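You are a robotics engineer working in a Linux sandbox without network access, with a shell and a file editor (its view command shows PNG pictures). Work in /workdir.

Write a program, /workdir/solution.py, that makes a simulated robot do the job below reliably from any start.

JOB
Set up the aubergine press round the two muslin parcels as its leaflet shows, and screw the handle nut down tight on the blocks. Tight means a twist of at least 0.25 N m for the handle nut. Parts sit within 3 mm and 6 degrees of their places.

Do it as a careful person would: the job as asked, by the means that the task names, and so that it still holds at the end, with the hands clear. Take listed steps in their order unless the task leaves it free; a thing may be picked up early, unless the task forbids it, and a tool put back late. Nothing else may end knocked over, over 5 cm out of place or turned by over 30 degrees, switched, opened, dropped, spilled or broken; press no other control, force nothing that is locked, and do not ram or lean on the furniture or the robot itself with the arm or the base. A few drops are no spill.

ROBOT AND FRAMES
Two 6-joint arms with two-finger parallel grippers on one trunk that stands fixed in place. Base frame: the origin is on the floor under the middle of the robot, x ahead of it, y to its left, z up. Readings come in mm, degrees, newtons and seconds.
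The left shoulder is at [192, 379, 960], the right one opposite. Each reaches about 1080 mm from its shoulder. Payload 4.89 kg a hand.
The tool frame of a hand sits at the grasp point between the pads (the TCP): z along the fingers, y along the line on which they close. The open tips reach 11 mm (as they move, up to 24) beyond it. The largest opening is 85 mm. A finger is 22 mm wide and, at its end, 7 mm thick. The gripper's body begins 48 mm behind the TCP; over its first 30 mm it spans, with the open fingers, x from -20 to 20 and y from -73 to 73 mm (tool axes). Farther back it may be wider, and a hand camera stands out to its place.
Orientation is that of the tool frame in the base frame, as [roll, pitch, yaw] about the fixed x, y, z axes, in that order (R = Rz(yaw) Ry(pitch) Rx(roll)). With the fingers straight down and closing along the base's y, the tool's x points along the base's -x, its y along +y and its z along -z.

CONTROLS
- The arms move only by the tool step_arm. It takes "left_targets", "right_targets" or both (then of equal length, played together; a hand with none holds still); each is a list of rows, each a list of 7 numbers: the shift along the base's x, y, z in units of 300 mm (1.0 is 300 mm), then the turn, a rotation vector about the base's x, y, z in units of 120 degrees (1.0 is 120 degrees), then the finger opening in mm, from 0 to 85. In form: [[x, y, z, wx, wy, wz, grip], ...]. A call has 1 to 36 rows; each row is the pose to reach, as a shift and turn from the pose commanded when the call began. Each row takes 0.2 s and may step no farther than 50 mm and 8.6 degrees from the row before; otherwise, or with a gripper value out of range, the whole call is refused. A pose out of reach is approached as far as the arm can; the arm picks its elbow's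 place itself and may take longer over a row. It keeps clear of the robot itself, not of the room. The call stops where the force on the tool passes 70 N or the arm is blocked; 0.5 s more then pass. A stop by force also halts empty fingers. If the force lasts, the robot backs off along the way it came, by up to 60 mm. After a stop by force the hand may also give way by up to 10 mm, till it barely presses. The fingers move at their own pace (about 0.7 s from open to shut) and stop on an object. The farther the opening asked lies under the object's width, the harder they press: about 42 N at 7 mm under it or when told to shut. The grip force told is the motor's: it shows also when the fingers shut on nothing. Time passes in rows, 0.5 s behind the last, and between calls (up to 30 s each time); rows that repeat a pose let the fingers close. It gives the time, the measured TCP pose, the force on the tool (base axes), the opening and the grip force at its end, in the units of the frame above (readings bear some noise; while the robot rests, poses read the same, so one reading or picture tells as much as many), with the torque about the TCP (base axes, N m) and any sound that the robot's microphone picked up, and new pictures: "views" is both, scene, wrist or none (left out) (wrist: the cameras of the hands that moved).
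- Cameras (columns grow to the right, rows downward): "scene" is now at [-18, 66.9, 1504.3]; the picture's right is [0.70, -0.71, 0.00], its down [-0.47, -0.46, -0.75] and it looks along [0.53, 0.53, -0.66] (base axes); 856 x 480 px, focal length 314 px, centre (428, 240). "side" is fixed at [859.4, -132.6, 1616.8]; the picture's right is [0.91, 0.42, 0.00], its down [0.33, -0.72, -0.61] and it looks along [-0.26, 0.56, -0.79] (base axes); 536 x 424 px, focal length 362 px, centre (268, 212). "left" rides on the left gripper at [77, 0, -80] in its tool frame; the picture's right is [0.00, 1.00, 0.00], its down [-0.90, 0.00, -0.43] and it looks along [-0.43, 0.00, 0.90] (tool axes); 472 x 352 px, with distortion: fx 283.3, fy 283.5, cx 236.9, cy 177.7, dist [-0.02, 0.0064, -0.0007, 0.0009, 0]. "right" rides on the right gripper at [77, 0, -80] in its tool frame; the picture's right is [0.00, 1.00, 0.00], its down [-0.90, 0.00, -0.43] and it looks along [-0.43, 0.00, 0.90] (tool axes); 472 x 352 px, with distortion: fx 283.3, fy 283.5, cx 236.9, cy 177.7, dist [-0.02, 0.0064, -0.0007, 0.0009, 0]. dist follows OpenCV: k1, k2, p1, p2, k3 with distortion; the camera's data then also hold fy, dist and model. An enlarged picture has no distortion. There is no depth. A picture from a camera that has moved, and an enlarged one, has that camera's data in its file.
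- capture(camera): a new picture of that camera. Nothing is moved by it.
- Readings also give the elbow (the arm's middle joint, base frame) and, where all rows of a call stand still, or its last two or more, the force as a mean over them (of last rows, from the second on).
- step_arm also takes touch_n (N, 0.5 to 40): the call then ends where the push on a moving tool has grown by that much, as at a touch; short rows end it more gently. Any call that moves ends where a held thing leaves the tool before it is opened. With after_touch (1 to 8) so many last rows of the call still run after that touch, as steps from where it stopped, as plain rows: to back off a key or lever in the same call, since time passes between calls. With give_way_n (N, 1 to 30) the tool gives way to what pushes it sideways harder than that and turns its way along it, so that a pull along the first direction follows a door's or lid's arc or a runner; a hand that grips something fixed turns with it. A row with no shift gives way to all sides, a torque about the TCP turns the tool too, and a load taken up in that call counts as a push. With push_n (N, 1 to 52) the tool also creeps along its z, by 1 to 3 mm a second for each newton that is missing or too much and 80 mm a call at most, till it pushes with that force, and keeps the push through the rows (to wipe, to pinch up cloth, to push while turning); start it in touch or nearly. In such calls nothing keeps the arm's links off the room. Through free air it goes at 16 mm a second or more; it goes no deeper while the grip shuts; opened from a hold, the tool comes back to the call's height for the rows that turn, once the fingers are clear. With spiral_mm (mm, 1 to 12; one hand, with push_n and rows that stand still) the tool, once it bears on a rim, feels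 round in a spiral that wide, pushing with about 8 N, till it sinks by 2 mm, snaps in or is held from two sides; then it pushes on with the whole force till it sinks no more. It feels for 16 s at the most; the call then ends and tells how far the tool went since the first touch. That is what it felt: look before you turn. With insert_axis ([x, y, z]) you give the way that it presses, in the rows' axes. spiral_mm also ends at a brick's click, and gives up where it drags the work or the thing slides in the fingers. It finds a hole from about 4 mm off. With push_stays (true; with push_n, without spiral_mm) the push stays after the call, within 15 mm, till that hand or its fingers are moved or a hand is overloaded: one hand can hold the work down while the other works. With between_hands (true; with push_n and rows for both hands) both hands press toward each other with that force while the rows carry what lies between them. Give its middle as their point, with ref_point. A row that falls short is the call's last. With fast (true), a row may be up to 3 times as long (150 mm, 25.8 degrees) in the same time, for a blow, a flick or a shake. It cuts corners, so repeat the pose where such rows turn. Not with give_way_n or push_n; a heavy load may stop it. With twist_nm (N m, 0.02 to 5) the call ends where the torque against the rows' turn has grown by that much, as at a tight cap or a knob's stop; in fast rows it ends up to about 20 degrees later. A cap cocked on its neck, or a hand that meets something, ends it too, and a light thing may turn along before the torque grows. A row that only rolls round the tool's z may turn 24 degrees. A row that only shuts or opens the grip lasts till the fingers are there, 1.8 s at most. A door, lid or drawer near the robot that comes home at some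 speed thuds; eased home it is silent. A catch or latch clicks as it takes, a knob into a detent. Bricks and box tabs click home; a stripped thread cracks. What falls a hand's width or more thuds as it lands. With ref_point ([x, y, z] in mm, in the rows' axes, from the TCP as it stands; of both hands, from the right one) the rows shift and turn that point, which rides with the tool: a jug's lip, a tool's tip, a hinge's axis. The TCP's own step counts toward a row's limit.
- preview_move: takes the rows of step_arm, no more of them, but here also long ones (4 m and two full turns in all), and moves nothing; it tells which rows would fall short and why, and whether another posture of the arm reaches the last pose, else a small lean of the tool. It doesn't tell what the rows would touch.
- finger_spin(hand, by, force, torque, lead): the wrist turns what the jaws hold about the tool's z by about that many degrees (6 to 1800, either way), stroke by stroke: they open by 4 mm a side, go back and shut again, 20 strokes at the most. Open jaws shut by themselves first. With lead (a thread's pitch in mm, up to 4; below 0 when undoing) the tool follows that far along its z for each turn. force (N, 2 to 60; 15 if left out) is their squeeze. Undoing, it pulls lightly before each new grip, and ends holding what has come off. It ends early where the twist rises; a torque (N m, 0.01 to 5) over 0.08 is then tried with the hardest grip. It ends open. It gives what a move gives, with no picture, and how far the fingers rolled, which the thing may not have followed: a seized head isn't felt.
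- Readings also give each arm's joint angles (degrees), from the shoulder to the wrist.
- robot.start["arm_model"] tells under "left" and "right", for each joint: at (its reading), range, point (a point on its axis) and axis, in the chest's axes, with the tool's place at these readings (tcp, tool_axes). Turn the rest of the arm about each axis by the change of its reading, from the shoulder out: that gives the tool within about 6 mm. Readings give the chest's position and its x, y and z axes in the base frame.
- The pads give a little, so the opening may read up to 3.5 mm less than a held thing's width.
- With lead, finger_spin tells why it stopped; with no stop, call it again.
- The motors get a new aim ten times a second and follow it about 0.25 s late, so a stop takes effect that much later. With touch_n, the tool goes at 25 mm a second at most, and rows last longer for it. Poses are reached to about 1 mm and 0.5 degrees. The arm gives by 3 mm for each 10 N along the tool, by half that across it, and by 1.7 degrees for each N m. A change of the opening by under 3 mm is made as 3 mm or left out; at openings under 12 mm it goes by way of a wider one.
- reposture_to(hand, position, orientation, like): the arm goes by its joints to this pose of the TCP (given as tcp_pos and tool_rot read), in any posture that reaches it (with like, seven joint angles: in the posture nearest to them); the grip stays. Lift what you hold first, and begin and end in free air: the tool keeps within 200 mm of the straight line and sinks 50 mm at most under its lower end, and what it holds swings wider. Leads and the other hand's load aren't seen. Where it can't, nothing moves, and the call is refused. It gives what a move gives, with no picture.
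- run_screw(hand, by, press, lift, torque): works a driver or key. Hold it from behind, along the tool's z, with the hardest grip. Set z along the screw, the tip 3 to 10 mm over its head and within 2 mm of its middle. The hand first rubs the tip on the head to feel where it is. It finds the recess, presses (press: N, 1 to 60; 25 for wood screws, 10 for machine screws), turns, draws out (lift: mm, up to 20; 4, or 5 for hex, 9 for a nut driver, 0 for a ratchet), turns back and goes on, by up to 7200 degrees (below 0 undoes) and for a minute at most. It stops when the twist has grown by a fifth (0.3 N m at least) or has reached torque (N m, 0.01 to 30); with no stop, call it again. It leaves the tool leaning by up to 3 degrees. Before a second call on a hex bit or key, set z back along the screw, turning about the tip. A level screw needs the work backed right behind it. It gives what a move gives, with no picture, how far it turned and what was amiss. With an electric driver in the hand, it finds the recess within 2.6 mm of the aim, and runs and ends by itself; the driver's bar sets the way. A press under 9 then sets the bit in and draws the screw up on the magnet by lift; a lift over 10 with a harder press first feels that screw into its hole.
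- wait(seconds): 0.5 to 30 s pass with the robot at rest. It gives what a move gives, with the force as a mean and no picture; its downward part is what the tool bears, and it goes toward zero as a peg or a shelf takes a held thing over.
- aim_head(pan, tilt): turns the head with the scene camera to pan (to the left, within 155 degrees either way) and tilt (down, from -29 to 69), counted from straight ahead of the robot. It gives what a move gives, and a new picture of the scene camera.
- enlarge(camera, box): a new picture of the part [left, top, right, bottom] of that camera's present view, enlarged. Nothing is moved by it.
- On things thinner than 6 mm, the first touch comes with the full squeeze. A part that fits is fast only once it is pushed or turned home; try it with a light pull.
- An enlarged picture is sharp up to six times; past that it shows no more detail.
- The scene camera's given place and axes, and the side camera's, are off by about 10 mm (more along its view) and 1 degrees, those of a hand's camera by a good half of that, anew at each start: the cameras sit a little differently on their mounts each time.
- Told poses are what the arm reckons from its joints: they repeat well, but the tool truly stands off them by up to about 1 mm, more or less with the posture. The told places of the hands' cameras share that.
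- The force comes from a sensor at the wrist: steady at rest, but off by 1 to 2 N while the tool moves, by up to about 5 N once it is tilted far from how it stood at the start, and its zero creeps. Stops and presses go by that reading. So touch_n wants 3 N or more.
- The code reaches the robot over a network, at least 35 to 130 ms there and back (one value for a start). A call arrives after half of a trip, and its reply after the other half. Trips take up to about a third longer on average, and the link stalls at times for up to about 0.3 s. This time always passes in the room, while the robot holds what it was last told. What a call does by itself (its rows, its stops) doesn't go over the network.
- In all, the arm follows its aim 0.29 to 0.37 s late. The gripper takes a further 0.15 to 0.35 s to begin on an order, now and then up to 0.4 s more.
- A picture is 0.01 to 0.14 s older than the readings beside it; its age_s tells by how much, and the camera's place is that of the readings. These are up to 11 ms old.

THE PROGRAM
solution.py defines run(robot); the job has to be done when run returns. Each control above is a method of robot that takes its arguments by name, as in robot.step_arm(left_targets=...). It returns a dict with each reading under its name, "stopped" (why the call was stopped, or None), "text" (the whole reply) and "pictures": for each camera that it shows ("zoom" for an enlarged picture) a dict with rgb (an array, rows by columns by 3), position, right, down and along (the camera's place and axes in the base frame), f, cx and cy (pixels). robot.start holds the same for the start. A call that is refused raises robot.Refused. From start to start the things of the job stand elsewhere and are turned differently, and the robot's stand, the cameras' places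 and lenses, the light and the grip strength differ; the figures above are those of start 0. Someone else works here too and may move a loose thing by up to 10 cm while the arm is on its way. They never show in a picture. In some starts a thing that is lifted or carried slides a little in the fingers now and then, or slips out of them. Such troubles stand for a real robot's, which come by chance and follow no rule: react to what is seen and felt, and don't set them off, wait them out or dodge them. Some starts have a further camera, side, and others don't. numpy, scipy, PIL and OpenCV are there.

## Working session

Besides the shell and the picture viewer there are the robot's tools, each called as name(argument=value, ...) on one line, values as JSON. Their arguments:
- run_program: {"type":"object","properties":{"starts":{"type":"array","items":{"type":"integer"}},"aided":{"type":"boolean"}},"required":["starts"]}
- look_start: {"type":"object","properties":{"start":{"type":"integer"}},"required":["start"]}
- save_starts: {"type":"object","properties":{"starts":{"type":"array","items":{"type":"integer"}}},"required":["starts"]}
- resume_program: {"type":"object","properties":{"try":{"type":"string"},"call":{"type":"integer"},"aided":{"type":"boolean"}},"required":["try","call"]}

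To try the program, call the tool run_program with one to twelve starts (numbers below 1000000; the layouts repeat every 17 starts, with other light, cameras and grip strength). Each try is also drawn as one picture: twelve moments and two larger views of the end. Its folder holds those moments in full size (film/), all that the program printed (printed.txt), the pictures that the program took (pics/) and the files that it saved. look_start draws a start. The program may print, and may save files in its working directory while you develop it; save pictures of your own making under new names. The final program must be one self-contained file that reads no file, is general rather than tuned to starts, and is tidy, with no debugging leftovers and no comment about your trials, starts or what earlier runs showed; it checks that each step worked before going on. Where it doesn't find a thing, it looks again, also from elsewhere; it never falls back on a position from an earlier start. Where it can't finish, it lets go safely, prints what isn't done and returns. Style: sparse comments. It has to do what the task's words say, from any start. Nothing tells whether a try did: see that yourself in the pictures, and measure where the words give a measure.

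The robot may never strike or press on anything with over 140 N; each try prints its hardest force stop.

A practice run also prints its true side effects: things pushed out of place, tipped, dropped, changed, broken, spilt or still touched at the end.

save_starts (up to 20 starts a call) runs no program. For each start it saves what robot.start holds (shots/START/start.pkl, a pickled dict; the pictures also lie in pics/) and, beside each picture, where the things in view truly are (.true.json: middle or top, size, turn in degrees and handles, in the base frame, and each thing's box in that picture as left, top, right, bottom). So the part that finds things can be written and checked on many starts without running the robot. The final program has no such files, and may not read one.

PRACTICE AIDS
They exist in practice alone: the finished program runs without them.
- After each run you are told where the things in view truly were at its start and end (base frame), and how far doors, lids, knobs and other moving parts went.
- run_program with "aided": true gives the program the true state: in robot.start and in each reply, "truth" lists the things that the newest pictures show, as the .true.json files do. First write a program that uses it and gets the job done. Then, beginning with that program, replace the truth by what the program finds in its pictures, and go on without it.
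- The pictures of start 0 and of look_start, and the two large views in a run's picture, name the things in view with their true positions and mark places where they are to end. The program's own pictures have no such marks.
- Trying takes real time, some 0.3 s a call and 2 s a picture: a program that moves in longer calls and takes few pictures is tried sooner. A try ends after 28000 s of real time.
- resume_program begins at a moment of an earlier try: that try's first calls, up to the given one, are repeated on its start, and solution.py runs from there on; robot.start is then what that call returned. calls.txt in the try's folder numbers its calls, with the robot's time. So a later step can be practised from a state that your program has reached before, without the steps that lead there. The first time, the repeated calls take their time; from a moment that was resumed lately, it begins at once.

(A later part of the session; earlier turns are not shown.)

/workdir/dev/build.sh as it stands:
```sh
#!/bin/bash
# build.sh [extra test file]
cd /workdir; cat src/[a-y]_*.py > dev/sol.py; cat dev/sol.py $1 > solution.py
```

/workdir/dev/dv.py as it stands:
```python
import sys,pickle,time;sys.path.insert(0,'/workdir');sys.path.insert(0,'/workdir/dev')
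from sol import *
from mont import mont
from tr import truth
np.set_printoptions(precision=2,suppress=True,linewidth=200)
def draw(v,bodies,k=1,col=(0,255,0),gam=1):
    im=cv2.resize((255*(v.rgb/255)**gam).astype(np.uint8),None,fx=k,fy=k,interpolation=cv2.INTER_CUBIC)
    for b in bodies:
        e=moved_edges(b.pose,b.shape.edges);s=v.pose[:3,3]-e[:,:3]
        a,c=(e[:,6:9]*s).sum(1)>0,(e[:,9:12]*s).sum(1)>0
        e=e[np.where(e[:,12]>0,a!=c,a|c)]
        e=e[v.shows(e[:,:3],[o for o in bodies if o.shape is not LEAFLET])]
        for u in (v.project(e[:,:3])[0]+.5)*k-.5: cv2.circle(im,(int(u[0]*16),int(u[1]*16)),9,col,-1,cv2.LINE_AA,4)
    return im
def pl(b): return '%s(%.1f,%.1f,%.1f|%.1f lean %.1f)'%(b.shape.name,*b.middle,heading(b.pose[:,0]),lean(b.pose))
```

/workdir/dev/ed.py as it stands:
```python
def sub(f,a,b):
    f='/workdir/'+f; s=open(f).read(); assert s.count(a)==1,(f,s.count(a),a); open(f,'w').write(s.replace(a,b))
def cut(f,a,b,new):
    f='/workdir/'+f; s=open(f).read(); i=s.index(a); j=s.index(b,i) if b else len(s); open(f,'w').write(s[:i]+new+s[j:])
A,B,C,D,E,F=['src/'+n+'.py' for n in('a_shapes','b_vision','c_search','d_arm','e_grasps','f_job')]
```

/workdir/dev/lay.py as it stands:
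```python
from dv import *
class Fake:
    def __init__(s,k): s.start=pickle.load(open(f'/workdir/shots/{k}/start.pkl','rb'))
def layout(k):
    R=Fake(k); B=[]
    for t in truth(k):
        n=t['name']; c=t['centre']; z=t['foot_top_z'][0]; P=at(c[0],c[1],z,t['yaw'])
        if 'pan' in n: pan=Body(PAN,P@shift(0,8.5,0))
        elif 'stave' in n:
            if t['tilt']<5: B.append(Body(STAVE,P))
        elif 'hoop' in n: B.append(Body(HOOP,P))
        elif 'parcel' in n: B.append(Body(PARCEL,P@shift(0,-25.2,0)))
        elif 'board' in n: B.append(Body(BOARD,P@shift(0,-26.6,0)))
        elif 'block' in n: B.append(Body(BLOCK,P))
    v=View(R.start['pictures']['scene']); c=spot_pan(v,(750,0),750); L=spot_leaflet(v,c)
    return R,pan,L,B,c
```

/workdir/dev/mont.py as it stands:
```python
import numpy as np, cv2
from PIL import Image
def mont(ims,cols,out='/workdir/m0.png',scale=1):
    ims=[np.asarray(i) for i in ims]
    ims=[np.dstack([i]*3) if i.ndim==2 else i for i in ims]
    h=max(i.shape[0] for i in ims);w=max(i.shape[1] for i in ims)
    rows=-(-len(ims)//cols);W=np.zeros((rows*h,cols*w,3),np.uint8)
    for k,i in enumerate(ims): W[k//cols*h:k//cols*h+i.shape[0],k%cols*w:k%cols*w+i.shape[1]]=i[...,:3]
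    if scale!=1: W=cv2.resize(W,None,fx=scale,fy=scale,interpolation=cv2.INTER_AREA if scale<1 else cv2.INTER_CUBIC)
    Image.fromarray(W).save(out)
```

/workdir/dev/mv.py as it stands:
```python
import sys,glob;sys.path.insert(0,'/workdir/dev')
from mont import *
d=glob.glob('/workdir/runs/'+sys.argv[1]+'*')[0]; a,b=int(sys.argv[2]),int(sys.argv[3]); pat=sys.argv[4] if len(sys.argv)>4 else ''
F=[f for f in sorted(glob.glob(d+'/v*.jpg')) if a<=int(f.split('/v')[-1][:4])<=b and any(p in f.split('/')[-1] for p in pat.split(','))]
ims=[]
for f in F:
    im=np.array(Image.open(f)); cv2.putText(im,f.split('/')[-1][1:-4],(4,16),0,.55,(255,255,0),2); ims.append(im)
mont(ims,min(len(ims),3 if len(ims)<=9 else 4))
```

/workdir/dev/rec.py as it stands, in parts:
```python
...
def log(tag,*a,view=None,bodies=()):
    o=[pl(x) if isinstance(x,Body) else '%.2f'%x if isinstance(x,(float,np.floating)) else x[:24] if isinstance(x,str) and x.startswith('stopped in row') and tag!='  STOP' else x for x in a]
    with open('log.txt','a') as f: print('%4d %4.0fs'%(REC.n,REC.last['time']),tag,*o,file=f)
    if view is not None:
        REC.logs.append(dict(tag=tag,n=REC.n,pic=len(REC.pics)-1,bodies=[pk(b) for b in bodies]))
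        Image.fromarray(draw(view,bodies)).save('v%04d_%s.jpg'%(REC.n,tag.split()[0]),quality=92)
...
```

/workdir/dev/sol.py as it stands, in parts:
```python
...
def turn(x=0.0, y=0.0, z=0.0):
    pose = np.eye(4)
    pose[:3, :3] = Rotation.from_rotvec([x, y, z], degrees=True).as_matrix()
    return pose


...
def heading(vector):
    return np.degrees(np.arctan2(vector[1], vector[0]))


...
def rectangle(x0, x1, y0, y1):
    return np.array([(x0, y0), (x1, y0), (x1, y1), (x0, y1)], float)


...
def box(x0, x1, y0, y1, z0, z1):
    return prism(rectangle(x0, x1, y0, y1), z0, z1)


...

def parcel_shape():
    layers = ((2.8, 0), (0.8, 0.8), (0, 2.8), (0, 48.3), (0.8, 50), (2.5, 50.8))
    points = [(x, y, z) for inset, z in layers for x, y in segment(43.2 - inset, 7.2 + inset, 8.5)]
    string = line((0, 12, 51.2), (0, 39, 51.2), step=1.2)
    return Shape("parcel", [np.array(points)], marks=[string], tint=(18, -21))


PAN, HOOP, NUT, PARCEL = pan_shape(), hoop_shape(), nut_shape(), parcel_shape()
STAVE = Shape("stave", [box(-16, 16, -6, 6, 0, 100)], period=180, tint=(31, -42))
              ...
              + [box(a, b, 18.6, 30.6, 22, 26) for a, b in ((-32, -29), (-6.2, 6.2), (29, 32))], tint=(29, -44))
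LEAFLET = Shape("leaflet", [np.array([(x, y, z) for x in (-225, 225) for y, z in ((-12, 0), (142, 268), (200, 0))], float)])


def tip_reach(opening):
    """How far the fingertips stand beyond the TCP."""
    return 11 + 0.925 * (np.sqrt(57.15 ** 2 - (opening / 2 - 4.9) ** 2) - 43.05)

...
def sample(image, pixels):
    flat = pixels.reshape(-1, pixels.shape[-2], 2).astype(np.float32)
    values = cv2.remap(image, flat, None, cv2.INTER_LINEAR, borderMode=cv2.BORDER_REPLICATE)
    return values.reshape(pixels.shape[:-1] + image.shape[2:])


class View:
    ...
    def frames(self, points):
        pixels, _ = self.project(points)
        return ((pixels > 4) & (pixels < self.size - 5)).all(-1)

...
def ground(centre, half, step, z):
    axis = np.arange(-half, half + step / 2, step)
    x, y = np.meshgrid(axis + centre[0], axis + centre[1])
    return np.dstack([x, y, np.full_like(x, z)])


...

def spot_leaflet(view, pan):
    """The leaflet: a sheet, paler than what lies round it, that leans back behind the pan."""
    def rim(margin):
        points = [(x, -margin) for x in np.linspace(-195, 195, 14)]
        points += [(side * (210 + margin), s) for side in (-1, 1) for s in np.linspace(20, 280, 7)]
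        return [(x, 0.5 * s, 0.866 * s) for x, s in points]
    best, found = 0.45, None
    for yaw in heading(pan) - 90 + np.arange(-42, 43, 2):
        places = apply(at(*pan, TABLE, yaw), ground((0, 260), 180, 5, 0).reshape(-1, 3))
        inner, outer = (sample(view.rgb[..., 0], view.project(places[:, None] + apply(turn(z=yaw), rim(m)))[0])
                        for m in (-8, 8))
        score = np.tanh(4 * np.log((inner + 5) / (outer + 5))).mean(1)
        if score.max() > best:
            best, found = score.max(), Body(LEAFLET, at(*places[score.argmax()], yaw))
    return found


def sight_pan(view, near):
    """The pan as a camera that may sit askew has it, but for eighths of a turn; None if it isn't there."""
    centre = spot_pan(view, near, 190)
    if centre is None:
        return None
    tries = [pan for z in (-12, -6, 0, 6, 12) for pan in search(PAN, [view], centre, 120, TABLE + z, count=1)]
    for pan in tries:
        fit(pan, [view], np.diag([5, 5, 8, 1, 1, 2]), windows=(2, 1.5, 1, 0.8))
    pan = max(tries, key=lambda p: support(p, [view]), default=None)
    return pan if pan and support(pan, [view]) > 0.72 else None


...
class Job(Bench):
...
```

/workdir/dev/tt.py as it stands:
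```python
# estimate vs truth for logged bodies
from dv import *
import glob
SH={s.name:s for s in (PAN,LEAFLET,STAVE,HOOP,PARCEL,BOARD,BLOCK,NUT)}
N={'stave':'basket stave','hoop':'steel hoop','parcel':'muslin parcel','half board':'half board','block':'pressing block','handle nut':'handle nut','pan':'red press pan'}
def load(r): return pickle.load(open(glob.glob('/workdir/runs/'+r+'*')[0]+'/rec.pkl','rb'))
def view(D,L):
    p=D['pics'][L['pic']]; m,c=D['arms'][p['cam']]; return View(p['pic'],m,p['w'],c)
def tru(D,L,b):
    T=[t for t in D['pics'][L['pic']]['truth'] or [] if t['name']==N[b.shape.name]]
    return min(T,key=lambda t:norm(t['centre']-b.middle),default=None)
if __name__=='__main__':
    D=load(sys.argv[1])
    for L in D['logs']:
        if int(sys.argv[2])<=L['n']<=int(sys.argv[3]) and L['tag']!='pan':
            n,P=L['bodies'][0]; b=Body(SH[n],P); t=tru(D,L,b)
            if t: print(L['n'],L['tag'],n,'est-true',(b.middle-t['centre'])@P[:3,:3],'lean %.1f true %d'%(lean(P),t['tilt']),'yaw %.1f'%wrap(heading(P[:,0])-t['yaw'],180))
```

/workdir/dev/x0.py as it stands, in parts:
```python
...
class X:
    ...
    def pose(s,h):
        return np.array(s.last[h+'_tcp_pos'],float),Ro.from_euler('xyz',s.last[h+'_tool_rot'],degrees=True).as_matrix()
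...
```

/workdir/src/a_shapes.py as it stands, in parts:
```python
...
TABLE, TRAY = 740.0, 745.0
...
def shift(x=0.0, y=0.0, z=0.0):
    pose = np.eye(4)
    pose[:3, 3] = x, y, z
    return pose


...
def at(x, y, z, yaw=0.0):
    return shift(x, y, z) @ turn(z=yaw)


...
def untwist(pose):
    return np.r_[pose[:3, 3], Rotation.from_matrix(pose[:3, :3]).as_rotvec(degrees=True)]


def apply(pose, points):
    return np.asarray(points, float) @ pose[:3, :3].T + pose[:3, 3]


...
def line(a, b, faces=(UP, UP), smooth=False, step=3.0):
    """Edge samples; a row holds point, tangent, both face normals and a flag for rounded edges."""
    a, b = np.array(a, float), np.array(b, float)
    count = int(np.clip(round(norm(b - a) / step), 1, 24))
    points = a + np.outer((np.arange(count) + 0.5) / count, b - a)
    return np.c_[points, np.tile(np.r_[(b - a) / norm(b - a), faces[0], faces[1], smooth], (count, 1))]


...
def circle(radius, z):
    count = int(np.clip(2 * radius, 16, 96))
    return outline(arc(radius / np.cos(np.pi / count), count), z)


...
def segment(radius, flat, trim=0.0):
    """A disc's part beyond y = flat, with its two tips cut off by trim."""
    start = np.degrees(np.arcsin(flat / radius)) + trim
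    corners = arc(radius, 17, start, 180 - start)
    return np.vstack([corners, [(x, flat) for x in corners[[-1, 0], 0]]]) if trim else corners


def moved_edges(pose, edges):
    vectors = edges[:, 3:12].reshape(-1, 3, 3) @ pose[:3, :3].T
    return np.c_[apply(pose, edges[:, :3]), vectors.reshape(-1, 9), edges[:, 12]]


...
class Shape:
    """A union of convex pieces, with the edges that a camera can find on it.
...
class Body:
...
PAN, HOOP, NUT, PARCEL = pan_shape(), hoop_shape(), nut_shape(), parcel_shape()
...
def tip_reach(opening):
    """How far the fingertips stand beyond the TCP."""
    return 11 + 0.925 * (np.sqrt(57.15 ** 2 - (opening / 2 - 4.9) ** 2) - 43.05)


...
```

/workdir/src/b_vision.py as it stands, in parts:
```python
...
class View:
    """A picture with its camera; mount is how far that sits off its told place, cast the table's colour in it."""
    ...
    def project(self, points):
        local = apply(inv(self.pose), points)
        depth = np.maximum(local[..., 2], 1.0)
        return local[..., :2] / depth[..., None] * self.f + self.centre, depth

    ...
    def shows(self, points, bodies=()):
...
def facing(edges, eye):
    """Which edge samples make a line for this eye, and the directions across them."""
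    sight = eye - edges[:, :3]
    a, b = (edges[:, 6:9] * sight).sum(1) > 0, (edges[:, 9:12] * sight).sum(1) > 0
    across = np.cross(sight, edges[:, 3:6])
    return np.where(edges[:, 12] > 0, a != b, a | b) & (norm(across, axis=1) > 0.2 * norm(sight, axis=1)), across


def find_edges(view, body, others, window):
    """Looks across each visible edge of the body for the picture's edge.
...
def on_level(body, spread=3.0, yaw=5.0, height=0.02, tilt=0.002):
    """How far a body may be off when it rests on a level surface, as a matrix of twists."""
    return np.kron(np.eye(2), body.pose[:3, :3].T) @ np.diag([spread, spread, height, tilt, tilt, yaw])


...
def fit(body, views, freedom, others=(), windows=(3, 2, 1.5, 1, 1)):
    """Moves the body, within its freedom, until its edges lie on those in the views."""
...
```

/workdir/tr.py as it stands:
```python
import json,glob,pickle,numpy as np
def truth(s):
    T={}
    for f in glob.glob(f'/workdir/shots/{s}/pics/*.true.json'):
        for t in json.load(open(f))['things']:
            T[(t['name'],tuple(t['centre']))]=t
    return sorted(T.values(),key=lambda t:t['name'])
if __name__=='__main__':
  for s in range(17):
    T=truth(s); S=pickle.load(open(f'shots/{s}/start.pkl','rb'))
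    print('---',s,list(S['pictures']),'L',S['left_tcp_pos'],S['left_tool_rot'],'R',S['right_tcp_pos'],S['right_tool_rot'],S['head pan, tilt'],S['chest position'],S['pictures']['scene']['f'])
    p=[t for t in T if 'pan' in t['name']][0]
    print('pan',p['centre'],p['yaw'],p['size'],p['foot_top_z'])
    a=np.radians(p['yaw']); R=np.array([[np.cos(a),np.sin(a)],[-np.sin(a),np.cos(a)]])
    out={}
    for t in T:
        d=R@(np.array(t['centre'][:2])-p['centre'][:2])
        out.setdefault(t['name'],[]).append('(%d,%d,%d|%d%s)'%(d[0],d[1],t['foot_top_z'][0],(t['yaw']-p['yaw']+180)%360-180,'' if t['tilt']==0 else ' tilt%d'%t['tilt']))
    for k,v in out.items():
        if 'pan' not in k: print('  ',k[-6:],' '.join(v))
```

```bash
cd /workdir/dev; cat > q.py <<'E'
from tt import *
for r,ns in (('015_start9',(124,126,129,345,347,350)),('015_start1',(66,68,71,222,224,227))):
  D=load(r)
  for p in D['pics']:
    if p['n'] in ns:
        pan=[t for t in p['truth'] if 'pan' in t['name']]
        if not pan: print(p['n'],'nopan'); continue
        P=inv(at(*pan[0]['centre'][:2],TABLE,pan[0]['yaw'])@shift(0,8.5,0)); T=P@View(p['pic']).tool
        print(p['n'],'tool',T[:3,3].round(1),'tipz %.1f'%(T[2,3]-tip_reach(p['w'])),p['w'],[(t['name'][:4],*apply(P,t['centre']).round(1).tolist(),t['tilt']) for t in p['truth'] if ('parcel' in t['name'] and p['n']<200 or 'hoop' in t['name'] or p['n']>200 and 'stave' in t['name'] and t['tilt']>0) and norm(apply(P,t['centre'])[:2])<100], sum('stave' in t['name'] for t in p['truth']))
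E
python q.py | cut -c1-300; awk '$1>=336 && $1<=350 || $1>=122 && $1<=129' ../runs/015_start9/log.txt | sed 's/  */ /g' | cut -c1-150; python mv.py 015_start9 345 375 pan,placed
```

```text
124 tool [-23.7 -48.  102. ] tipz 79.2 34.0 [('musl', -0.6, 25.2, 52.0, 0), ('musl', -0.8, -49.1, 74.0, 0)] 8
126 tool [-24.7 -22.3  80.3] tipz 57.4 34.0 [('musl', -0.6, 25.2, 52.0, 0), ('musl', -1.9, -23.4, 52.0, 0)] 8
129 tool [-24.9 -22.3 140.8] tipz 118.8 41.2 [('musl', -1.2, 27.4, 52.0, 0), ('musl', -1.9, -23.4, 52.0, 0)] 8
345 tool [ 55.4 -13.6 191.4] tipz 167.4 15.5 [('stee', -0.2, 0.7, 168.0, 0)] 8
347 tool [ 56.3 -14.  136.6] tipz 112.6 15.5 [('stee', 0.7, 0.5, 113.0, 0)] 8
350 tool [ 56.2 -14.  195.6] tipz 171.9 23.2 [('bask', 52.9, 1.6, 62.0, 1), ('bask', -52.2, 0.6, 62.0, 3), ('stee', 0.7, 0.5, 106.0, 0)] 8
66 tool [-22.2 -49.6 102.7] tipz 79.8 33.9 [('musl', 2.2, 24.4, 52.0, 0), ('musl', 0.5, -50.5, 74.0, 0)] 8
68 tool [-22.9 -24.1  80.4] tipz 57.6 33.9 [('musl', 2.2, 24.4, 52.0, 0), ('musl', 0.4, -24.5, 52.0, 0)] 8
71 tool [-23.1 -24.2 140.5] tipz 118.5 40.9 [('musl', 2.2, 26.4, 52.0, 0), ('musl', 0.4, -25.5, 52.0, 0)] 8
222 tool [-56.2  15.7 192.3] tipz 168.4 17.5 [('stee', -0.7, 0.5, 168.0, 0)] 8
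224 tool [-55.5  15.1 136.5] tipz 112.6 17.5 [('stee', 0.3, -0.5, 113.0, 0)] 8
227 tool [-55.5  14.4 196.4] tipz 172.7 24.1 [('bask', 38.0, -37.8, 62.0, 1), ('stee', -0.7, -0.5, 106.0, 0)] 8
 122 263s hold [-0.17 0.86 0.16 -0.02 0.11 -0.11] 0.91 34.00
 124 266s hold [-0.04 0.09 0.07 0.03 0.07 0.05] 0.92 34.00
 124 266s pan [-0.11 0.91 -0.2 ] 0.86
 125 270s set [ 0.48 0.36 -0.58 -0.2 -0.08 -0.07] [-0.5 0.5 0.3] [-0.03 -0.06 0.04] stopped in row 14 (right
 126 270s hold [-0.07 -0.03 0.06 -0.02 0.06 -0.06] 0.96 34.00
 126 270s pan [ 0.2 -0.1 0.03] 0.89
 126 270s seat [-0.54 0.32 0. ] 0.25 height 0.51
 129 274s pan [ 0.05 0.03 -0. ] 0.88
 129 274s other 0 [-1.25 0.4 0.03] 1.09 0.53
 129 274s placed 1 [-0.89 -0.51 0.06] 0.23 0.80
 129 274s === ck 2
 129 274s plan 2 stave(798.4,86.5,795.0|36.6 lean 0.0) left 0.00 12 28 0.00 direct
 336 628s pan [ 0.08 -0.41 -0.12] 0.72
 336 628s other 2 [-0.5 -0.33 -0.04] 0.59 0.99
 336 628s other 3 [-0.4 -0.42 -0.06] 0.55 0.92
 336 628s other 4 [ 0.23 0.26 -0.03] 1.16 0.85
 336 628s other 5 [-1.05 0.73 -0.01] 1.94 0.72
 336 628s other 6 [-0.5 -0.1 -0. ] 0.39 0.94
 336 628s other 7 [ 0.44 0.17 -0. ] 0.66 0.73
 336 628s other 8 [0.63 0.38 0. ] 1.90 0.75
 336 628s placed 9 [ 0.19 -0.41 -0.01] 0.76 0.85
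 336 628s === ck 10
 336 628s plan 10 hoop(720.9,218.1,754.5|0.0 lean 0.0) left 0.00 16 32 1.20 direct
 338 633s look hoop(720.7,217.4,754.5|-0.0 lean 0.0) [-0.17 -0.65 0. ] 1.00
 339 636s down [-0.49 -0.09 -0.17 -0.1 0. -0. ] [-0.1 0.7 1.4] None
 340 636s look hoop(720.7,217.6,754.5|0.0 lean 0.0) [-0.03 0.13 0. ] 1.00
 341 638s grip 15.50 31.20 [0.7 0.5 1.3]
 343 640s hold [ 0.31 0.76 0.11 -0.06 -0.05 0.25] 0.97 15.50
 345 643s hold [ 0.15 0.09 0.04 -0.01 -0.02 0.13] 0.95 15.50
 345 643s pan [-0.25 -0.09 0.04] 0.94
 346 648s set [-0.2 0.75 -0.59 -0.13 -0.07 0.01] [-0.2 0.3 -0.1] [ 0.1 -0.01 -0.01] None
 347 648s hold [-0.01 0.02 0.01 -0. -0.04 -0.02] 0.98 15.50
 347 648s pan [0.11 0.2 0.05] 0.85
 347 648s seat [0.27 0.56 0.23] 0.18 height 0.23
 350 652s pan [-0.08 -0.2 -0.32] 0.96
 350 652s placed 10 [0.05 1.01 0.07] 0.16 0.97
 350 652s === ck 11
 350 652s plan 11 half board(812.1,-290.9,758.0|-90.6 lean 0.0) right 0.00 12.40 28.40 0.75 RELAY [ 898.69 -174.23]
```

View /workdir/m0.png

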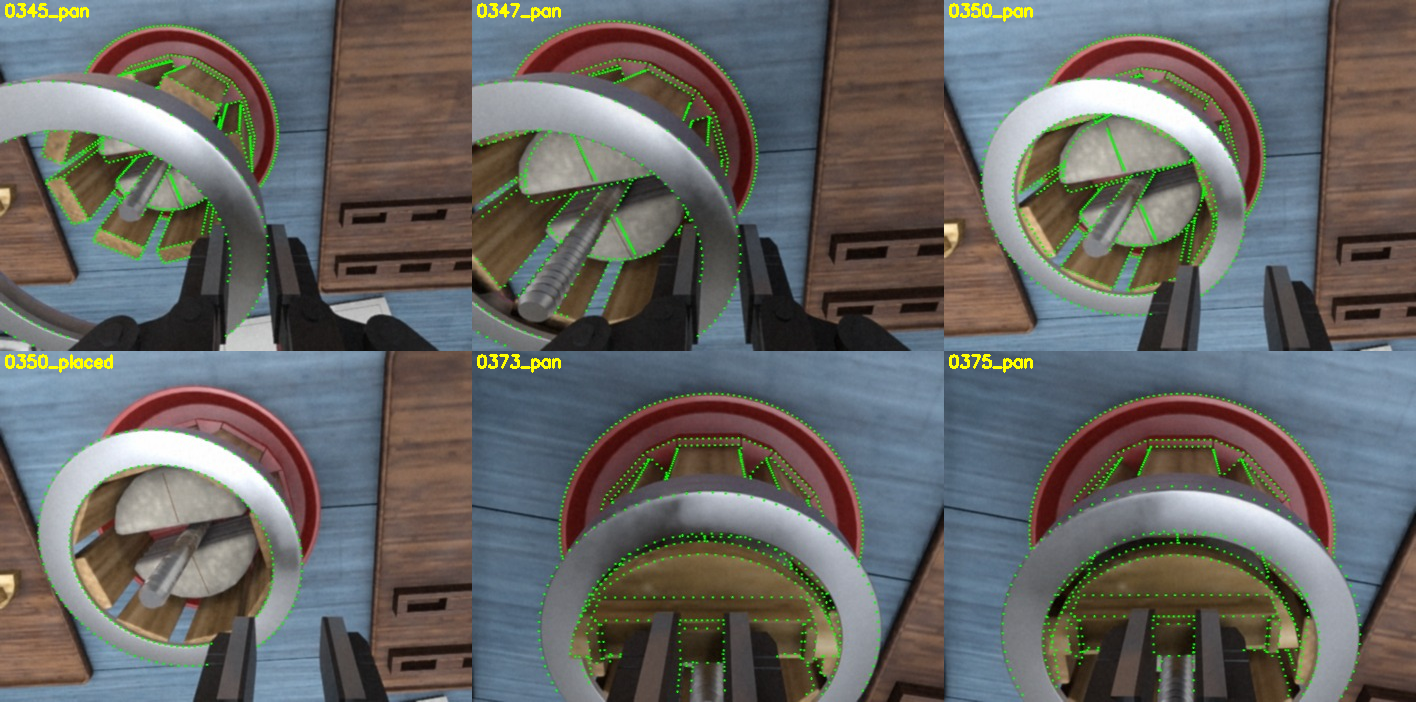

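```bash
cd /workdir/dev; python tt.py 015_start9 0 135 | grep parcel | cut -c1-100; python tt.py 015_start1 0 75 | grep parcel| cut -c1-100; grep -a -i "parcel" ../runs/015_start1/printed.txt | head; python - <<'E'
import json,glob
print([t for t in json.load(open(glob.glob('/workdir/shots/9/pics/*scene*.true.json')[0]))['things'] if 'parcel' in t['name']][0])
E
ls /workdir/start0/ /workdir/start0/pics /workdir/pics | head -30
```

```text
43 look parcel est-true [ 0.68 -0.84 -0.6 ] lean 0.0 true 0 yaw -0.3
45 look parcel est-true [ 1.97 -1.11 -0.6 ] lean 0.0 true 0 yaw -0.2
48 hold parcel est-true [ 2.11 -0.09 -0.3 ] lean 0.0 true 0 yaw -0.3
51 hold parcel est-true [ 9.64  0.78 -2.58] lean 9.1 true 1 yaw 2.3
53 hold parcel est-true [ 9.68  1.12 -2.39] lean 0.2 true 9 yaw 1.4
55 hold parcel est-true [ 9.46  1.12 -2.29] lean 0.1 true 9 yaw 1.4
58 hold parcel est-true [ 8.56  0.86 -3.38] lean 1.8 true 1 yaw 2.0
60 hold parcel est-true [ 9.58  1.11 -4.09] lean 10.2 true 1 yaw 2.0
67 hold parcel est-true [10.07 -0.79 -6.93] lean 9.9 true 11 yaw 4.4
73 look parcel est-true [-0.14 -1.24 -0.6 ] lean 0.0 true 0 yaw -0.1
75 look parcel est-true [-0.39 -0.9  -0.6 ] lean 0.0 true 0 yaw -0.1
78 hold parcel est-true [-0.34 -0.36 -0.88] lean 0.0 true 0 yaw 0.7
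80 hold parcel est-true [0.19 1.84 0.08] lean 0.3 true 0 yaw 0.7
82 hold parcel est-true [ 0.13  1.27 -0.33] lean 0.4 true 0 yaw 0.1
85 placed parcel est-true [-0.39  1.18 -1.12] lean 0.4 true 0 yaw 0.1
87 look parcel est-true [14.96 -0.23 -0.6 ] lean 0.0 true 0 yaw -0.6
114 found parcel est-true [ 0.53 -0.62 -0.6 ] lean 0.0 true 0 yaw -2.0
117 look parcel est-true [-1.12 -0.37 -0.6 ] lean 0.0 true 0 yaw -0.5
119 look parcel est-true [-2.29  0.08 -0.6 ] lean 0.0 true 0 yaw -0.1
122 hold parcel est-true [-2.22 -0.82 -0.1 ] lean 0.5 true 0 yaw -0.3
124 hold parcel est-true [-1.85  0.01 -0.87] lean 0.4 true 0 yaw -0.2
126 hold parcel est-true [-1.94 -0.12 -0.59] lean 0.2 true 0 yaw -0.7
129 placed parcel est-true [-2.02 -0.69 -1.04] lean 0.1 true 0 yaw -0.4
43 look parcel est-true [-1.44 -0.2  -0.6 ] lean 0.0 true 0 yaw -0.1
45 look parcel est-true [-3.47 -0.14 -0.6 ] lean 0.0 true 0 yaw -0.0
48 hold parcel est-true [-0.57 -0.17 -0.1 ] lean 0.1 true 0 yaw 0.0
50 hold parcel est-true [-0.76 -0.29 -0.01] lean 0.4 true 1 yaw -0.5
52 hold parcel est-true [-0.52  0.14  1.01] lean 0.9 true 0 yaw -0.4
55 placed parcel est-true [-1.52  0.05 -0.98] lean 1.0 true 0 yaw -0.5
58 look parcel est-true [ 0.95  0.26 -0.6 ] lean 0.0 true 0 yaw -0.2
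60 look parcel est-true [ 1.63  0.11 -0.6 ] lean 0.0 true 0 yaw -0.2
63 hold parcel est-true [ 1.47  0.05 -0.14] lean 0.4 true 0 yaw -1.3
66 hold parcel est-true [ 0.15  0.72 -0.5 ] lean 0.2 true 0 yaw -0.5
68 hold parcel est-true [ 0.66  1.14 -0.67] lean 0.1 true 0 yaw -0.9
71 placed parcel est-true [ 0.31  0.65 -1.14] lean 0.1 true 0 yaw -0.4
stave 1.2/1 1.1/1 1.5/1 0.6/1 1.3/1 0.8/0 0.8/0 0.6/0; hoop 1.3/0; parcel 2.2/6 1.4/0; half b 1.3/1 0.8/0; block 0.6/2 1.0/2
{'name': 'muslin parcel', 'centre': [883.0, -293.0, 771.0], 'size': [86.0, 36.0, 52.0], 'yaw': -91.0, 'tilt': 0, 'foot_top_z': [745.0, 797.0], 'box': [461, 191, 487, 211]}
/workdir/pics:

/workdir/start0/:
pics

/workdir/start0/pics:
000_left.json
000_left.png
000_right.json
000_right.png
000_scene.json
000_scene.png
000_side.json
000_side.png
```

```bash
cd /workdir/dev; cat tp.py | head -60; cat > q.py <<'E'
from tt import *
from mont import mont
import rec_draw
E
cat dv.py; cat > q.py <<'E'
from tt import *
from mont import mont
ims=[]
for r,ns in (('015_start9',(43,45,75,119)),('015_start1',(45,60))):
    D=load(r)
    for L in D['logs']:
        if L['n'] in ns and L['tag']=='look':
            b=Body(PARCEL,L['bodies'][0][1]); t=tru(D,L,b); v=view(D,L)
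            b.pose=at(*t['centre'][:2],745,t['yaw'])@shift(0,-25.2,0)
            k=1.4
            im=cv2.resize(np.clip((v.rgb/255)**.7*255,0,255).astype(np.uint8),None,fx=k,fy=k,interpolation=cv2.INTER_CUBIC)
            e=moved_edges(b.pose,b.shape.edges); e=e[facing(e,v.pose[:3,3])[0]]; e=e[v.shows(e[:,:3],[b])]
            for u in (v.project(e[:,:3])[0]+.5)*k-.5: cv2.circle(im,(int(u[0]*16),int(u[1]*16)),12,(0,255,0),-1,cv2.LINE_AA,4)
            ims.append(im)
mont(ims,3)
E
python q.py
```

```text
from dv import *
from scipy.optimize import minimize
def parcel(R,flat,trim,H,rt,rb,zs,string=True):
    layers=[(rb,0),(.3*rb,.3*rb),(0,rb),(0,H-rt),(.3*rt,H-.3*rt),(rt,H)]
    P=np.array([(x,y,z) for i,z in layers for x,y in segment(R-i,flat+i,trim)])
    return Shape('parcel',[P],marks=[line((0,12,zs),(0,39,zs),step=1.2)] if string else (),slack=.8)
V=[]
for r in ('009_start11','010_start11','014_start1','014_start9'):
    D=pickle.load(open(f'/workdir/runs/{r}/rec.pkl','rb'))
    for L in D['logs']:
        n,P=L['bodies'][0]
        if n=='parcel' and L['tag'] in('look','placed'):
            p=D['pics'][L['pic']]; m,c=D['arms'][p['cam']]; P=at(*P[:2,3],745 if L['tag']=='look' else 765.5,heading(P[:,0]))
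            T=[t for t in p['truth'] or [] if 'parcel' in t['name']]
            t=min(T,key=lambda t:norm(t['centre']-apply(P,(0,25.7,26)))) if T else None
            V.append((View(p['pic'],m,p['w'],c),P,t))
print(len(V))
def ev(x,show=False):
    S=parcel(*x); tot=0
    for v,P,t in V:
        b=Body(S,P.copy()); fit(b,[v],on_level(b),windows=(3,1.5,1))
        o,_,c=find_edges(v,b,(),2.); w=np.clip(c/3,0,1); tot+=(w*np.exp(-(o/.8)**2)).mean()
        if show:
            h=Body(S,b.pose.copy()); fit(h,[v],on_level(h,3,5,3,1),windows=(2,1.5,1,.8))
            print('%.2f'%support(b,[v]),'free',untwist(inv(b.pose)@h.pose),'truth',t and (apply(b.pose,(0,25.7,26))-t['centre'])@b.pose[:3,:3])
    return -tot/len(V)
x=np.array([43.2,8.1,5,51.5,2.5,2.5,52]); best=ev(x); print(best)
for step in (.8,.4,.2):
  for rep in range(2):
    for i in range(len(x)):
        for s in(-1,1):
            y=x.copy(); y[i]+=s*step*(2 if i in(2,4,5) else 1)
            if y[i]>.2:
                e=ev(y)
                if e<best: best,x=e,y; break
  print(best,x)
ev(x,True)
S=parcel(*x); ims=[]
for v,P,t in V[-9:]:
    b=Body(S,P.copy()); fit(b,[v],on_level(b),windows=(3,1.5,1)); ims.append(draw(v,[b],gam=.6))
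mont(ims,3)
import sys,pickle,time;sys.path.insert(0,'/workdir');sys.path.insert(0,'/workdir/dev')
from sol import *
from mont import mont
from tr import truth
np.set_printoptions(precision=2,suppress=True,linewidth=200)
def draw(v,bodies,k=1,col=(0,255,0),gam=1):
    im=cv2.resize((255*(v.rgb/255)**gam).astype(np.uint8),None,fx=k,fy=k,interpolation=cv2.INTER_CUBIC)
    for b in bodies:
        e=moved_edges(b.pose,b.shape.edges);s=v.pose[:3,3]-e[:,:3]
        a,c=(e[:,6:9]*s).sum(1)>0,(e[:,9:12]*s).sum(1)>0
        e=e[np.where(e[:,12]>0,a!=c,a|c)]
        e=e[v.shows(e[:,:3],[o for o in bodies if o.shape is not LEAFLET])]
        for u in (v.project(e[:,:3])[0]+.5)*k-.5: cv2.circle(im,(int(u[0]*16),int(u[1]*16)),9,col,-1,cv2.LINE_AA,4)
    return im
def pl(b): return '%s(%.1f,%.1f,%.1f|%.1f lean %.1f)'%(b.shape.name,*b.middle,heading(b.pose[:,0]),lean(b.pose))
```

View /workdir/m0.png

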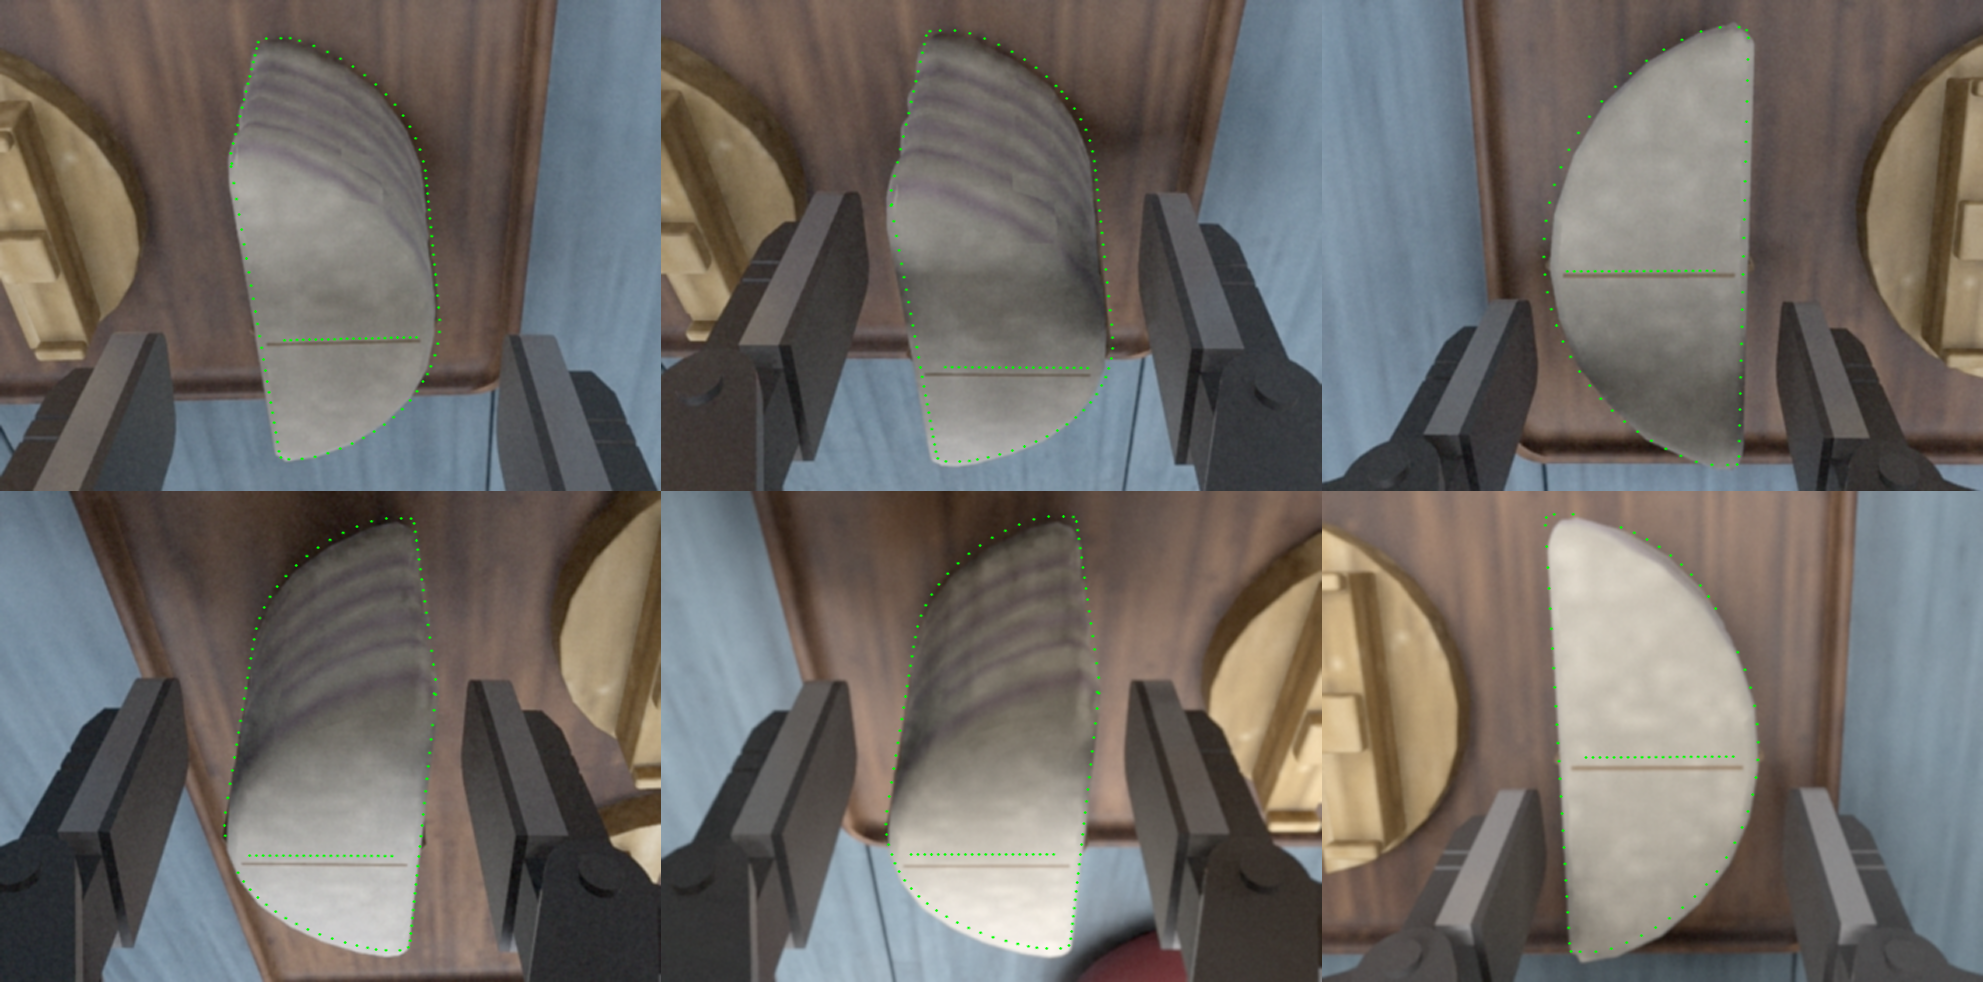

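```bash
cd /workdir/dev; cat > tp.py <<'E'
from tt import *
def parcel(R,flat,trim,H,rt,rb,zs,hw):
    layers=[(rb,0),(.3*rb,.3*rb),(0,rb),(0,H-rt),(.3*rt,H-.3*rt),(rt,H)]
    P=np.array([(x,y,z) for i,z in layers for x,y in segment(R-i,flat+i,trim)])
    return Shape('parcel',[P],marks=[line((s*hw,12,zs),(s*hw,39,zs)) for s in (-1,1)])
G={}
for r in ('009_start11','010_start11','014_start1','014_start9','015_start1','015_start9'):
    D=load(r)
    for L in D['logs']:
        n,P=L['bodies'][0]
        if n=='parcel' and L['tag'] in('look','placed'):
            p=D['pics'][L['pic']]; m,c=D['arms'][p['cam']]
            T=[t for t in p['truth'] or [] if 'parcel' in t['name']]
            if not T: continue
            t=min(T,key=lambda t:norm(t['centre']-apply(P,(0,25.7,26))))
            if t['tilt']>1: continue
            G.setdefault((r,*t['centre']),[]).append((View(p['pic'],m,p['w'],c),at(*t['centre'][:2],745 if L['tag']=='look' else 765.5,t['yaw'])@shift(0,-25.4,0)))
print(len(G),sum(map(len,G.values())))
def ev(x,show=False):
    S=parcel(*x); tot=[]; pen=[]; err=[]
    for key,V in G.items():
        E=[]
        for v,P in V:
            b=Body(S,P.copy()); fit(b,[v],on_level(b),windows=(3,1.5,1))
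            o,_,c=find_edges(v,b,(),2.); w=np.clip(c/3,0,1); tot.append((w*np.exp(-(o/.8)**2)).mean()); E.append(untwist(inv(P)@b.pose@shift(0,25.4,0))[[0,1,5]]-(0,25.4,0))
        E=np.array(E); pen.append(E[:,:2].var(0).sum()); err+=list(E)
        if show: print(key[0],*E,np.array(tot[-len(V):]))
    err=np.array(err)
    if show: print('mean',err.mean(0),'sd',err.std(0),np.mean(pen),np.mean(tot))
    return -np.mean(tot)+.3*np.mean(pen)+.03*err[:,:2].var(0).sum()
x=np.array([43.2,7.2,8.5,51.5,2.5,2.8,52,.45]); best=ev(x,True); print(best)
for step in (.8,.4,.2):
  for rep in range(2):
    for i in range(len(x)):
        for s in(-1,1):
            y=x.copy(); y[i]+=s*step*(2 if i in(2,4,5) else .3 if i==7 else 1)
            if y[i]>.1:
                e=ev(y)
                if e<best: best,x=e,y; break
  print(best,x)
ev(x,True)
E
time python tp.py
```

```text
13 21
014_start1 [-0.02  0.37  0.03] [-0.54  0.3   0.02] [0.84 0.86]
014_start1 [-0.67  0.06  0.26] [0.84]
014_start9 [ 0.34 -0.65 -0.3 ] [ 0.82 -0.53 -0.32] [0.83 0.91]
014_start9 [ 1.1   1.2  -0.21] [0.82]
015_start1 [-1.13 -0.05  0.01] [-2.08  0.07 -0.02] [0.87 0.88]
015_start1 [-0.24  0.2  -0.22] [0.86]
015_start1 [ 1.02  0.5  -0.41] [ 1.55  0.4  -0.33] [0.9  0.91]
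015_start1 [ 0.54  0.72 -0.9 ] [0.81]
015_start9 [ 0.23 -0.61 -0.44] [ 1.05 -0.9  -0.36] [0.86 0.91]
015_start9 [-0.21 -1.06  0.17] [ 0.21 -0.64 -0.23] [0.89 0.82]
015_start9 [ 0.31  1.22 -0.24] [0.92]
015_start9 [-0.27 -0.14 -0.53] [-0.77 -0.18 -0.53] [-1.26  0.15 -0.49] [0.9  0.84 0.87]
015_start9 [-0.6  -0.47 -0.26] [0.83]
mean [-0.03 -0.   -0.25] sd [0.87 0.61 0.26] 0.0688638624210297 0.8649126567768336
-0.8100984201946756
-0.8374292654270136 [43.2   7.2  10.1  51.5   2.5   4.4  51.2   0.45]
-0.8595049596863209 [43.2   7.6  10.1  51.9   2.5   4.4  51.2   0.45]
-0.8598905852193371 [43.2   7.6   9.7  51.9   2.5   4.4  51.2   0.45]
014_start1 [ 0.84  0.11 -0.06] [0.61 0.05 0.01] [0.86 0.86]
014_start1 [ 0.16 -0.05 -0.05] [0.81]
014_start9 [-0.58 -0.86 -0.21] [-0.26 -0.7  -0.31] [0.9  0.89]
014_start9 [ 0.6   1.09 -0.55] [0.9]
015_start1 [-0.19 -0.32 -0.09] [-0.86 -0.19 -0.11] [0.88 0.87]
015_start1 [ 0.57  0.03 -0.48] [0.86]
015_start1 [ 0.63  0.22 -0.18] [ 1.11  0.16 -0.18] [0.93 0.91]
015_start1 [ 0.39  0.56 -0.89] [0.84]
015_start9 [-0.34 -0.79 -0.32] [-0.03 -1.06 -0.35] [0.9 0.9]
015_start9 [ 0.35 -1.33 -0.19] [ 0.28 -0.98 -0.2 ] [0.92 0.9 ]
015_start9 [ 0.37  0.99 -0.16] [0.95]
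015_start9 [-0.48 -0.38 -0.52] [ 0.02 -0.49 -0.53] [-0.07 -0.12 -0.54] [0.94 0.88 0.88]
015_start9 [ 0.12 -0.69 -0.4 ] [0.85]
mean [ 0.16 -0.23 -0.3 ] sd [0.49 0.62 0.22] 0.02799979521049476 0.8870529632906221
real	0m17.832s
user	0m17.625s
sys	0m0.218s
```

```bash
cd /workdir/dev; cp -r ../src src_015; cat > e1.py <<'E'
from ed import *
cut(A,'def parcel_shape','PAN, HOOP, NUT','''def parcel_shape():
    layers = ((4.4, 0), (1.3, 1.3), (0, 4.4), (0, 49.4), (0.75, 51.1), (2.5, 51.9))
    points = [(x, y, z) for inset, z in layers for x, y in segment(43.2 - inset, 7.6 + inset, 9.7)]
    return Shape("parcel", [np.array(points)], tint=(18, -21))


''')
sub(A,'''for y, z in ((-12, 0), (142, 268), (200, 0))], float)])
''','''for y, z in ((-12, 0), (142, 268), (200, 0))], float)])
# What bounds the table, in a frame over its middle line, FRONT behind its front edge.
HALF_WIDTH, FRONT = 650, 190
ROOM = Shape("room", [box(HALF_WIDTH, 900, -1500, 800, -700, 1500), box(-900, -HALF_WIDTH, -1500, 800, -700, 400),
                      box(-900, 900, 480, 800, -700, 1500), box(-700, 700, 300, 500, 0, 160)])
''')
cut(C,'def spot_leaflet','def sight_pan','''def spot_outline(view, image, rim, pan, ahead):
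    """The pose, about so far ahead of the pan, at which the image is brighter inside a rim than outside it."""
    best, found = 0.45, None
    for yaw in heading(pan) - 90 + np.arange(-42, 43, 2):
        places = apply(at(*pan, TABLE, yaw), ground((0, ahead), 180, 5, 0).reshape(-1, 3))
        inner, outer = (sample(image, view.project(places[:, None] + apply(turn(z=yaw), rim(margin)))[0])
                        for margin in (-8, 8))
        score = np.tanh(4 * np.log(inner / outer)).mean(1)
        if score.max() > best:
            best, found = score.max(), at(*places[score.argmax()], yaw)
    return found


def spot_leaflet(view, pan):
    """The leaflet is a pale sheet that leans back behind the pan."""
    def rim(margin):
        points = [(x, -margin) for x in np.linspace(-195, 195, 14)]
        points += [(side * (210 + margin), s) for side in (-1, 1) for s in np.linspace(20, 280, 7)]
        return [(x, 0.5 * s, 0.866 * s) for x, s in points]
    return spot_outline(view, view.rgb[..., 0] + 5, rim, pan, 260)


def spot_table(view, pan):
    """The table is bluer than what lies before it and beside it."""
    def rim(margin):
        points = [(x, -FRONT - 5 - 3 * margin, 0) for x in np.linspace(-600, 600, 20)]
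        return points + [(side * (HALF_WIDTH + 2 * margin), y, 0) for side in (-1, 1) for y in range(-150, 300, 50)]
    return spot_outline(view, (view.rgb[..., 2] + 5) / (view.rgb[..., 0] + 5), rim, pan, 0)


''')
E
python e1.py; ./build.sh dev/rec.py; sed -i 's/L=spot_leaflet(v,c)/L=Body(LEAFLET,spot_leaflet(v,c))/' lay.py; cat > q.py <<'E'
from lay import *
import sol
from mont import mont
ims=[]
for k in range(17):
    R,pan,L,B,c=layout(k)
    v=View(R.start['pictures']['scene']); Fr=spot_table(v,c)
    if Fr is None: print(k,None); continue
    g=ground((0,0),1000,5,0)[120:340]
    im=(sample(v.rgb,v.project(apply(Fr,g))[0])*v.frames(apply(Fr,g))[...,None]).astype(np.uint8).copy()
    cv2.rectangle(im,(70,80-38),(330,80+96),(255,255,0),1)
    J=Job(R)
    o=''
    if 'side' in R.start['pictures']:
        s=spot_table(View(R.start['pictures']['side']),c); o=s is not None and untwist(inv(Fr)@s)[[0,1,5]]
    print(k,'yaw %.0f'%heading(Fr[:,0]),'pan',apply(inv(Fr),pan.middle)[:2].round(),'leaf',untwist(inv(Fr)@L.pose)[[0,1,5]].round(),*[apply(inv(Fr),a.shoulder)[:2].round() for a in J.arms],o)
    im=im[::-1].copy(); cv2.putText(im,str(k),(4,16),0,.6,(255,255,255),2); ims.append(im)
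mont(ims,4)
E
python q.py
```

```text
0 yaw -46 pan [57. 52.] leaf [ -4. 253.   8.] [-374. -416.] [  227. -1003.] [35. 15.  0.]
1 yaw -90 pan [-13.  -6.] leaf [-35. 210.   0.] [-551. -705.] [ 289. -708.] False
2 yaw -89 pan [-21.  -8.] leaf [-71. 241.  -6.] [-500. -716.] [ 340. -727.] [50.13 12.38 -2.  ]
3 yaw -90 pan [-4. 36.] leaf [-30. 239.   4.] [-536. -702.] [ 304. -702.] [-14.99  30.35  -2.  ]
4 yaw -89 pan [-13.  63.] leaf [-59. 219.  -4.] [-400. -697.] [ 440. -714.] [ 0. 10. -0.]
5 yaw -92 pan [-15.  32.] leaf [-79. 272.  -6.] [-387. -737.] [ 452. -714.] [-17.73   0.21   2.  ]
6 yaw -88 pan [17. 53.] leaf [  4. 210.   2.] [-441. -693.] [ 398. -720.] [32.83  7.98 -4.  ]
7 yaw -89 pan [-30.  10.] leaf [-46. 224.   4.] [-536. -749.] [ 304. -766.] [  7.19 -21.17  -2.  ]
8 yaw -91 pan [44.  1.] leaf [ 18. 240.   4.] [-482. -724.] [ 358. -714.] False
9 yaw -91 pan [ -1. -37.] leaf [  7. 251.  10.] [-477. -744.] [ 363. -731.] False
10 yaw -89 pan [-23.  30.] leaf [-74. 222.  -2.] [-566. -730.] [ 274. -749.] [-56.73 -14.1   -2.  ]
11 yaw -90 pan [-54. -36.] leaf [-52. 237.  -4.] [-478. -742.] [ 362. -739.] False
12 yaw -89 pan [-10. -13.] leaf [-38. 254.  -6.] [-507. -691.] [ 333. -712.] [ 6.21 24.46 -2.  ]
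13 yaw -89 pan [ 1. 56.] leaf [-37. 213.  -4.] [-537. -709.] [ 303. -717.] False
14 yaw -89 pan [-49.  -4.] leaf [-23. 247.   4.] [-540. -702.] [ 300. -711.] [-55.  30.   0.]
15 yaw -91 pan [ 9. 74.] leaf [-15. 216.  -2.] [-431. -730.] [ 409. -721.] False
16 yaw -89 pan [ -9. -48.] leaf [-42. 229. -14.] [-519. -717.] [ 321. -730.] [-23.06  21.01  -2.  ]
```

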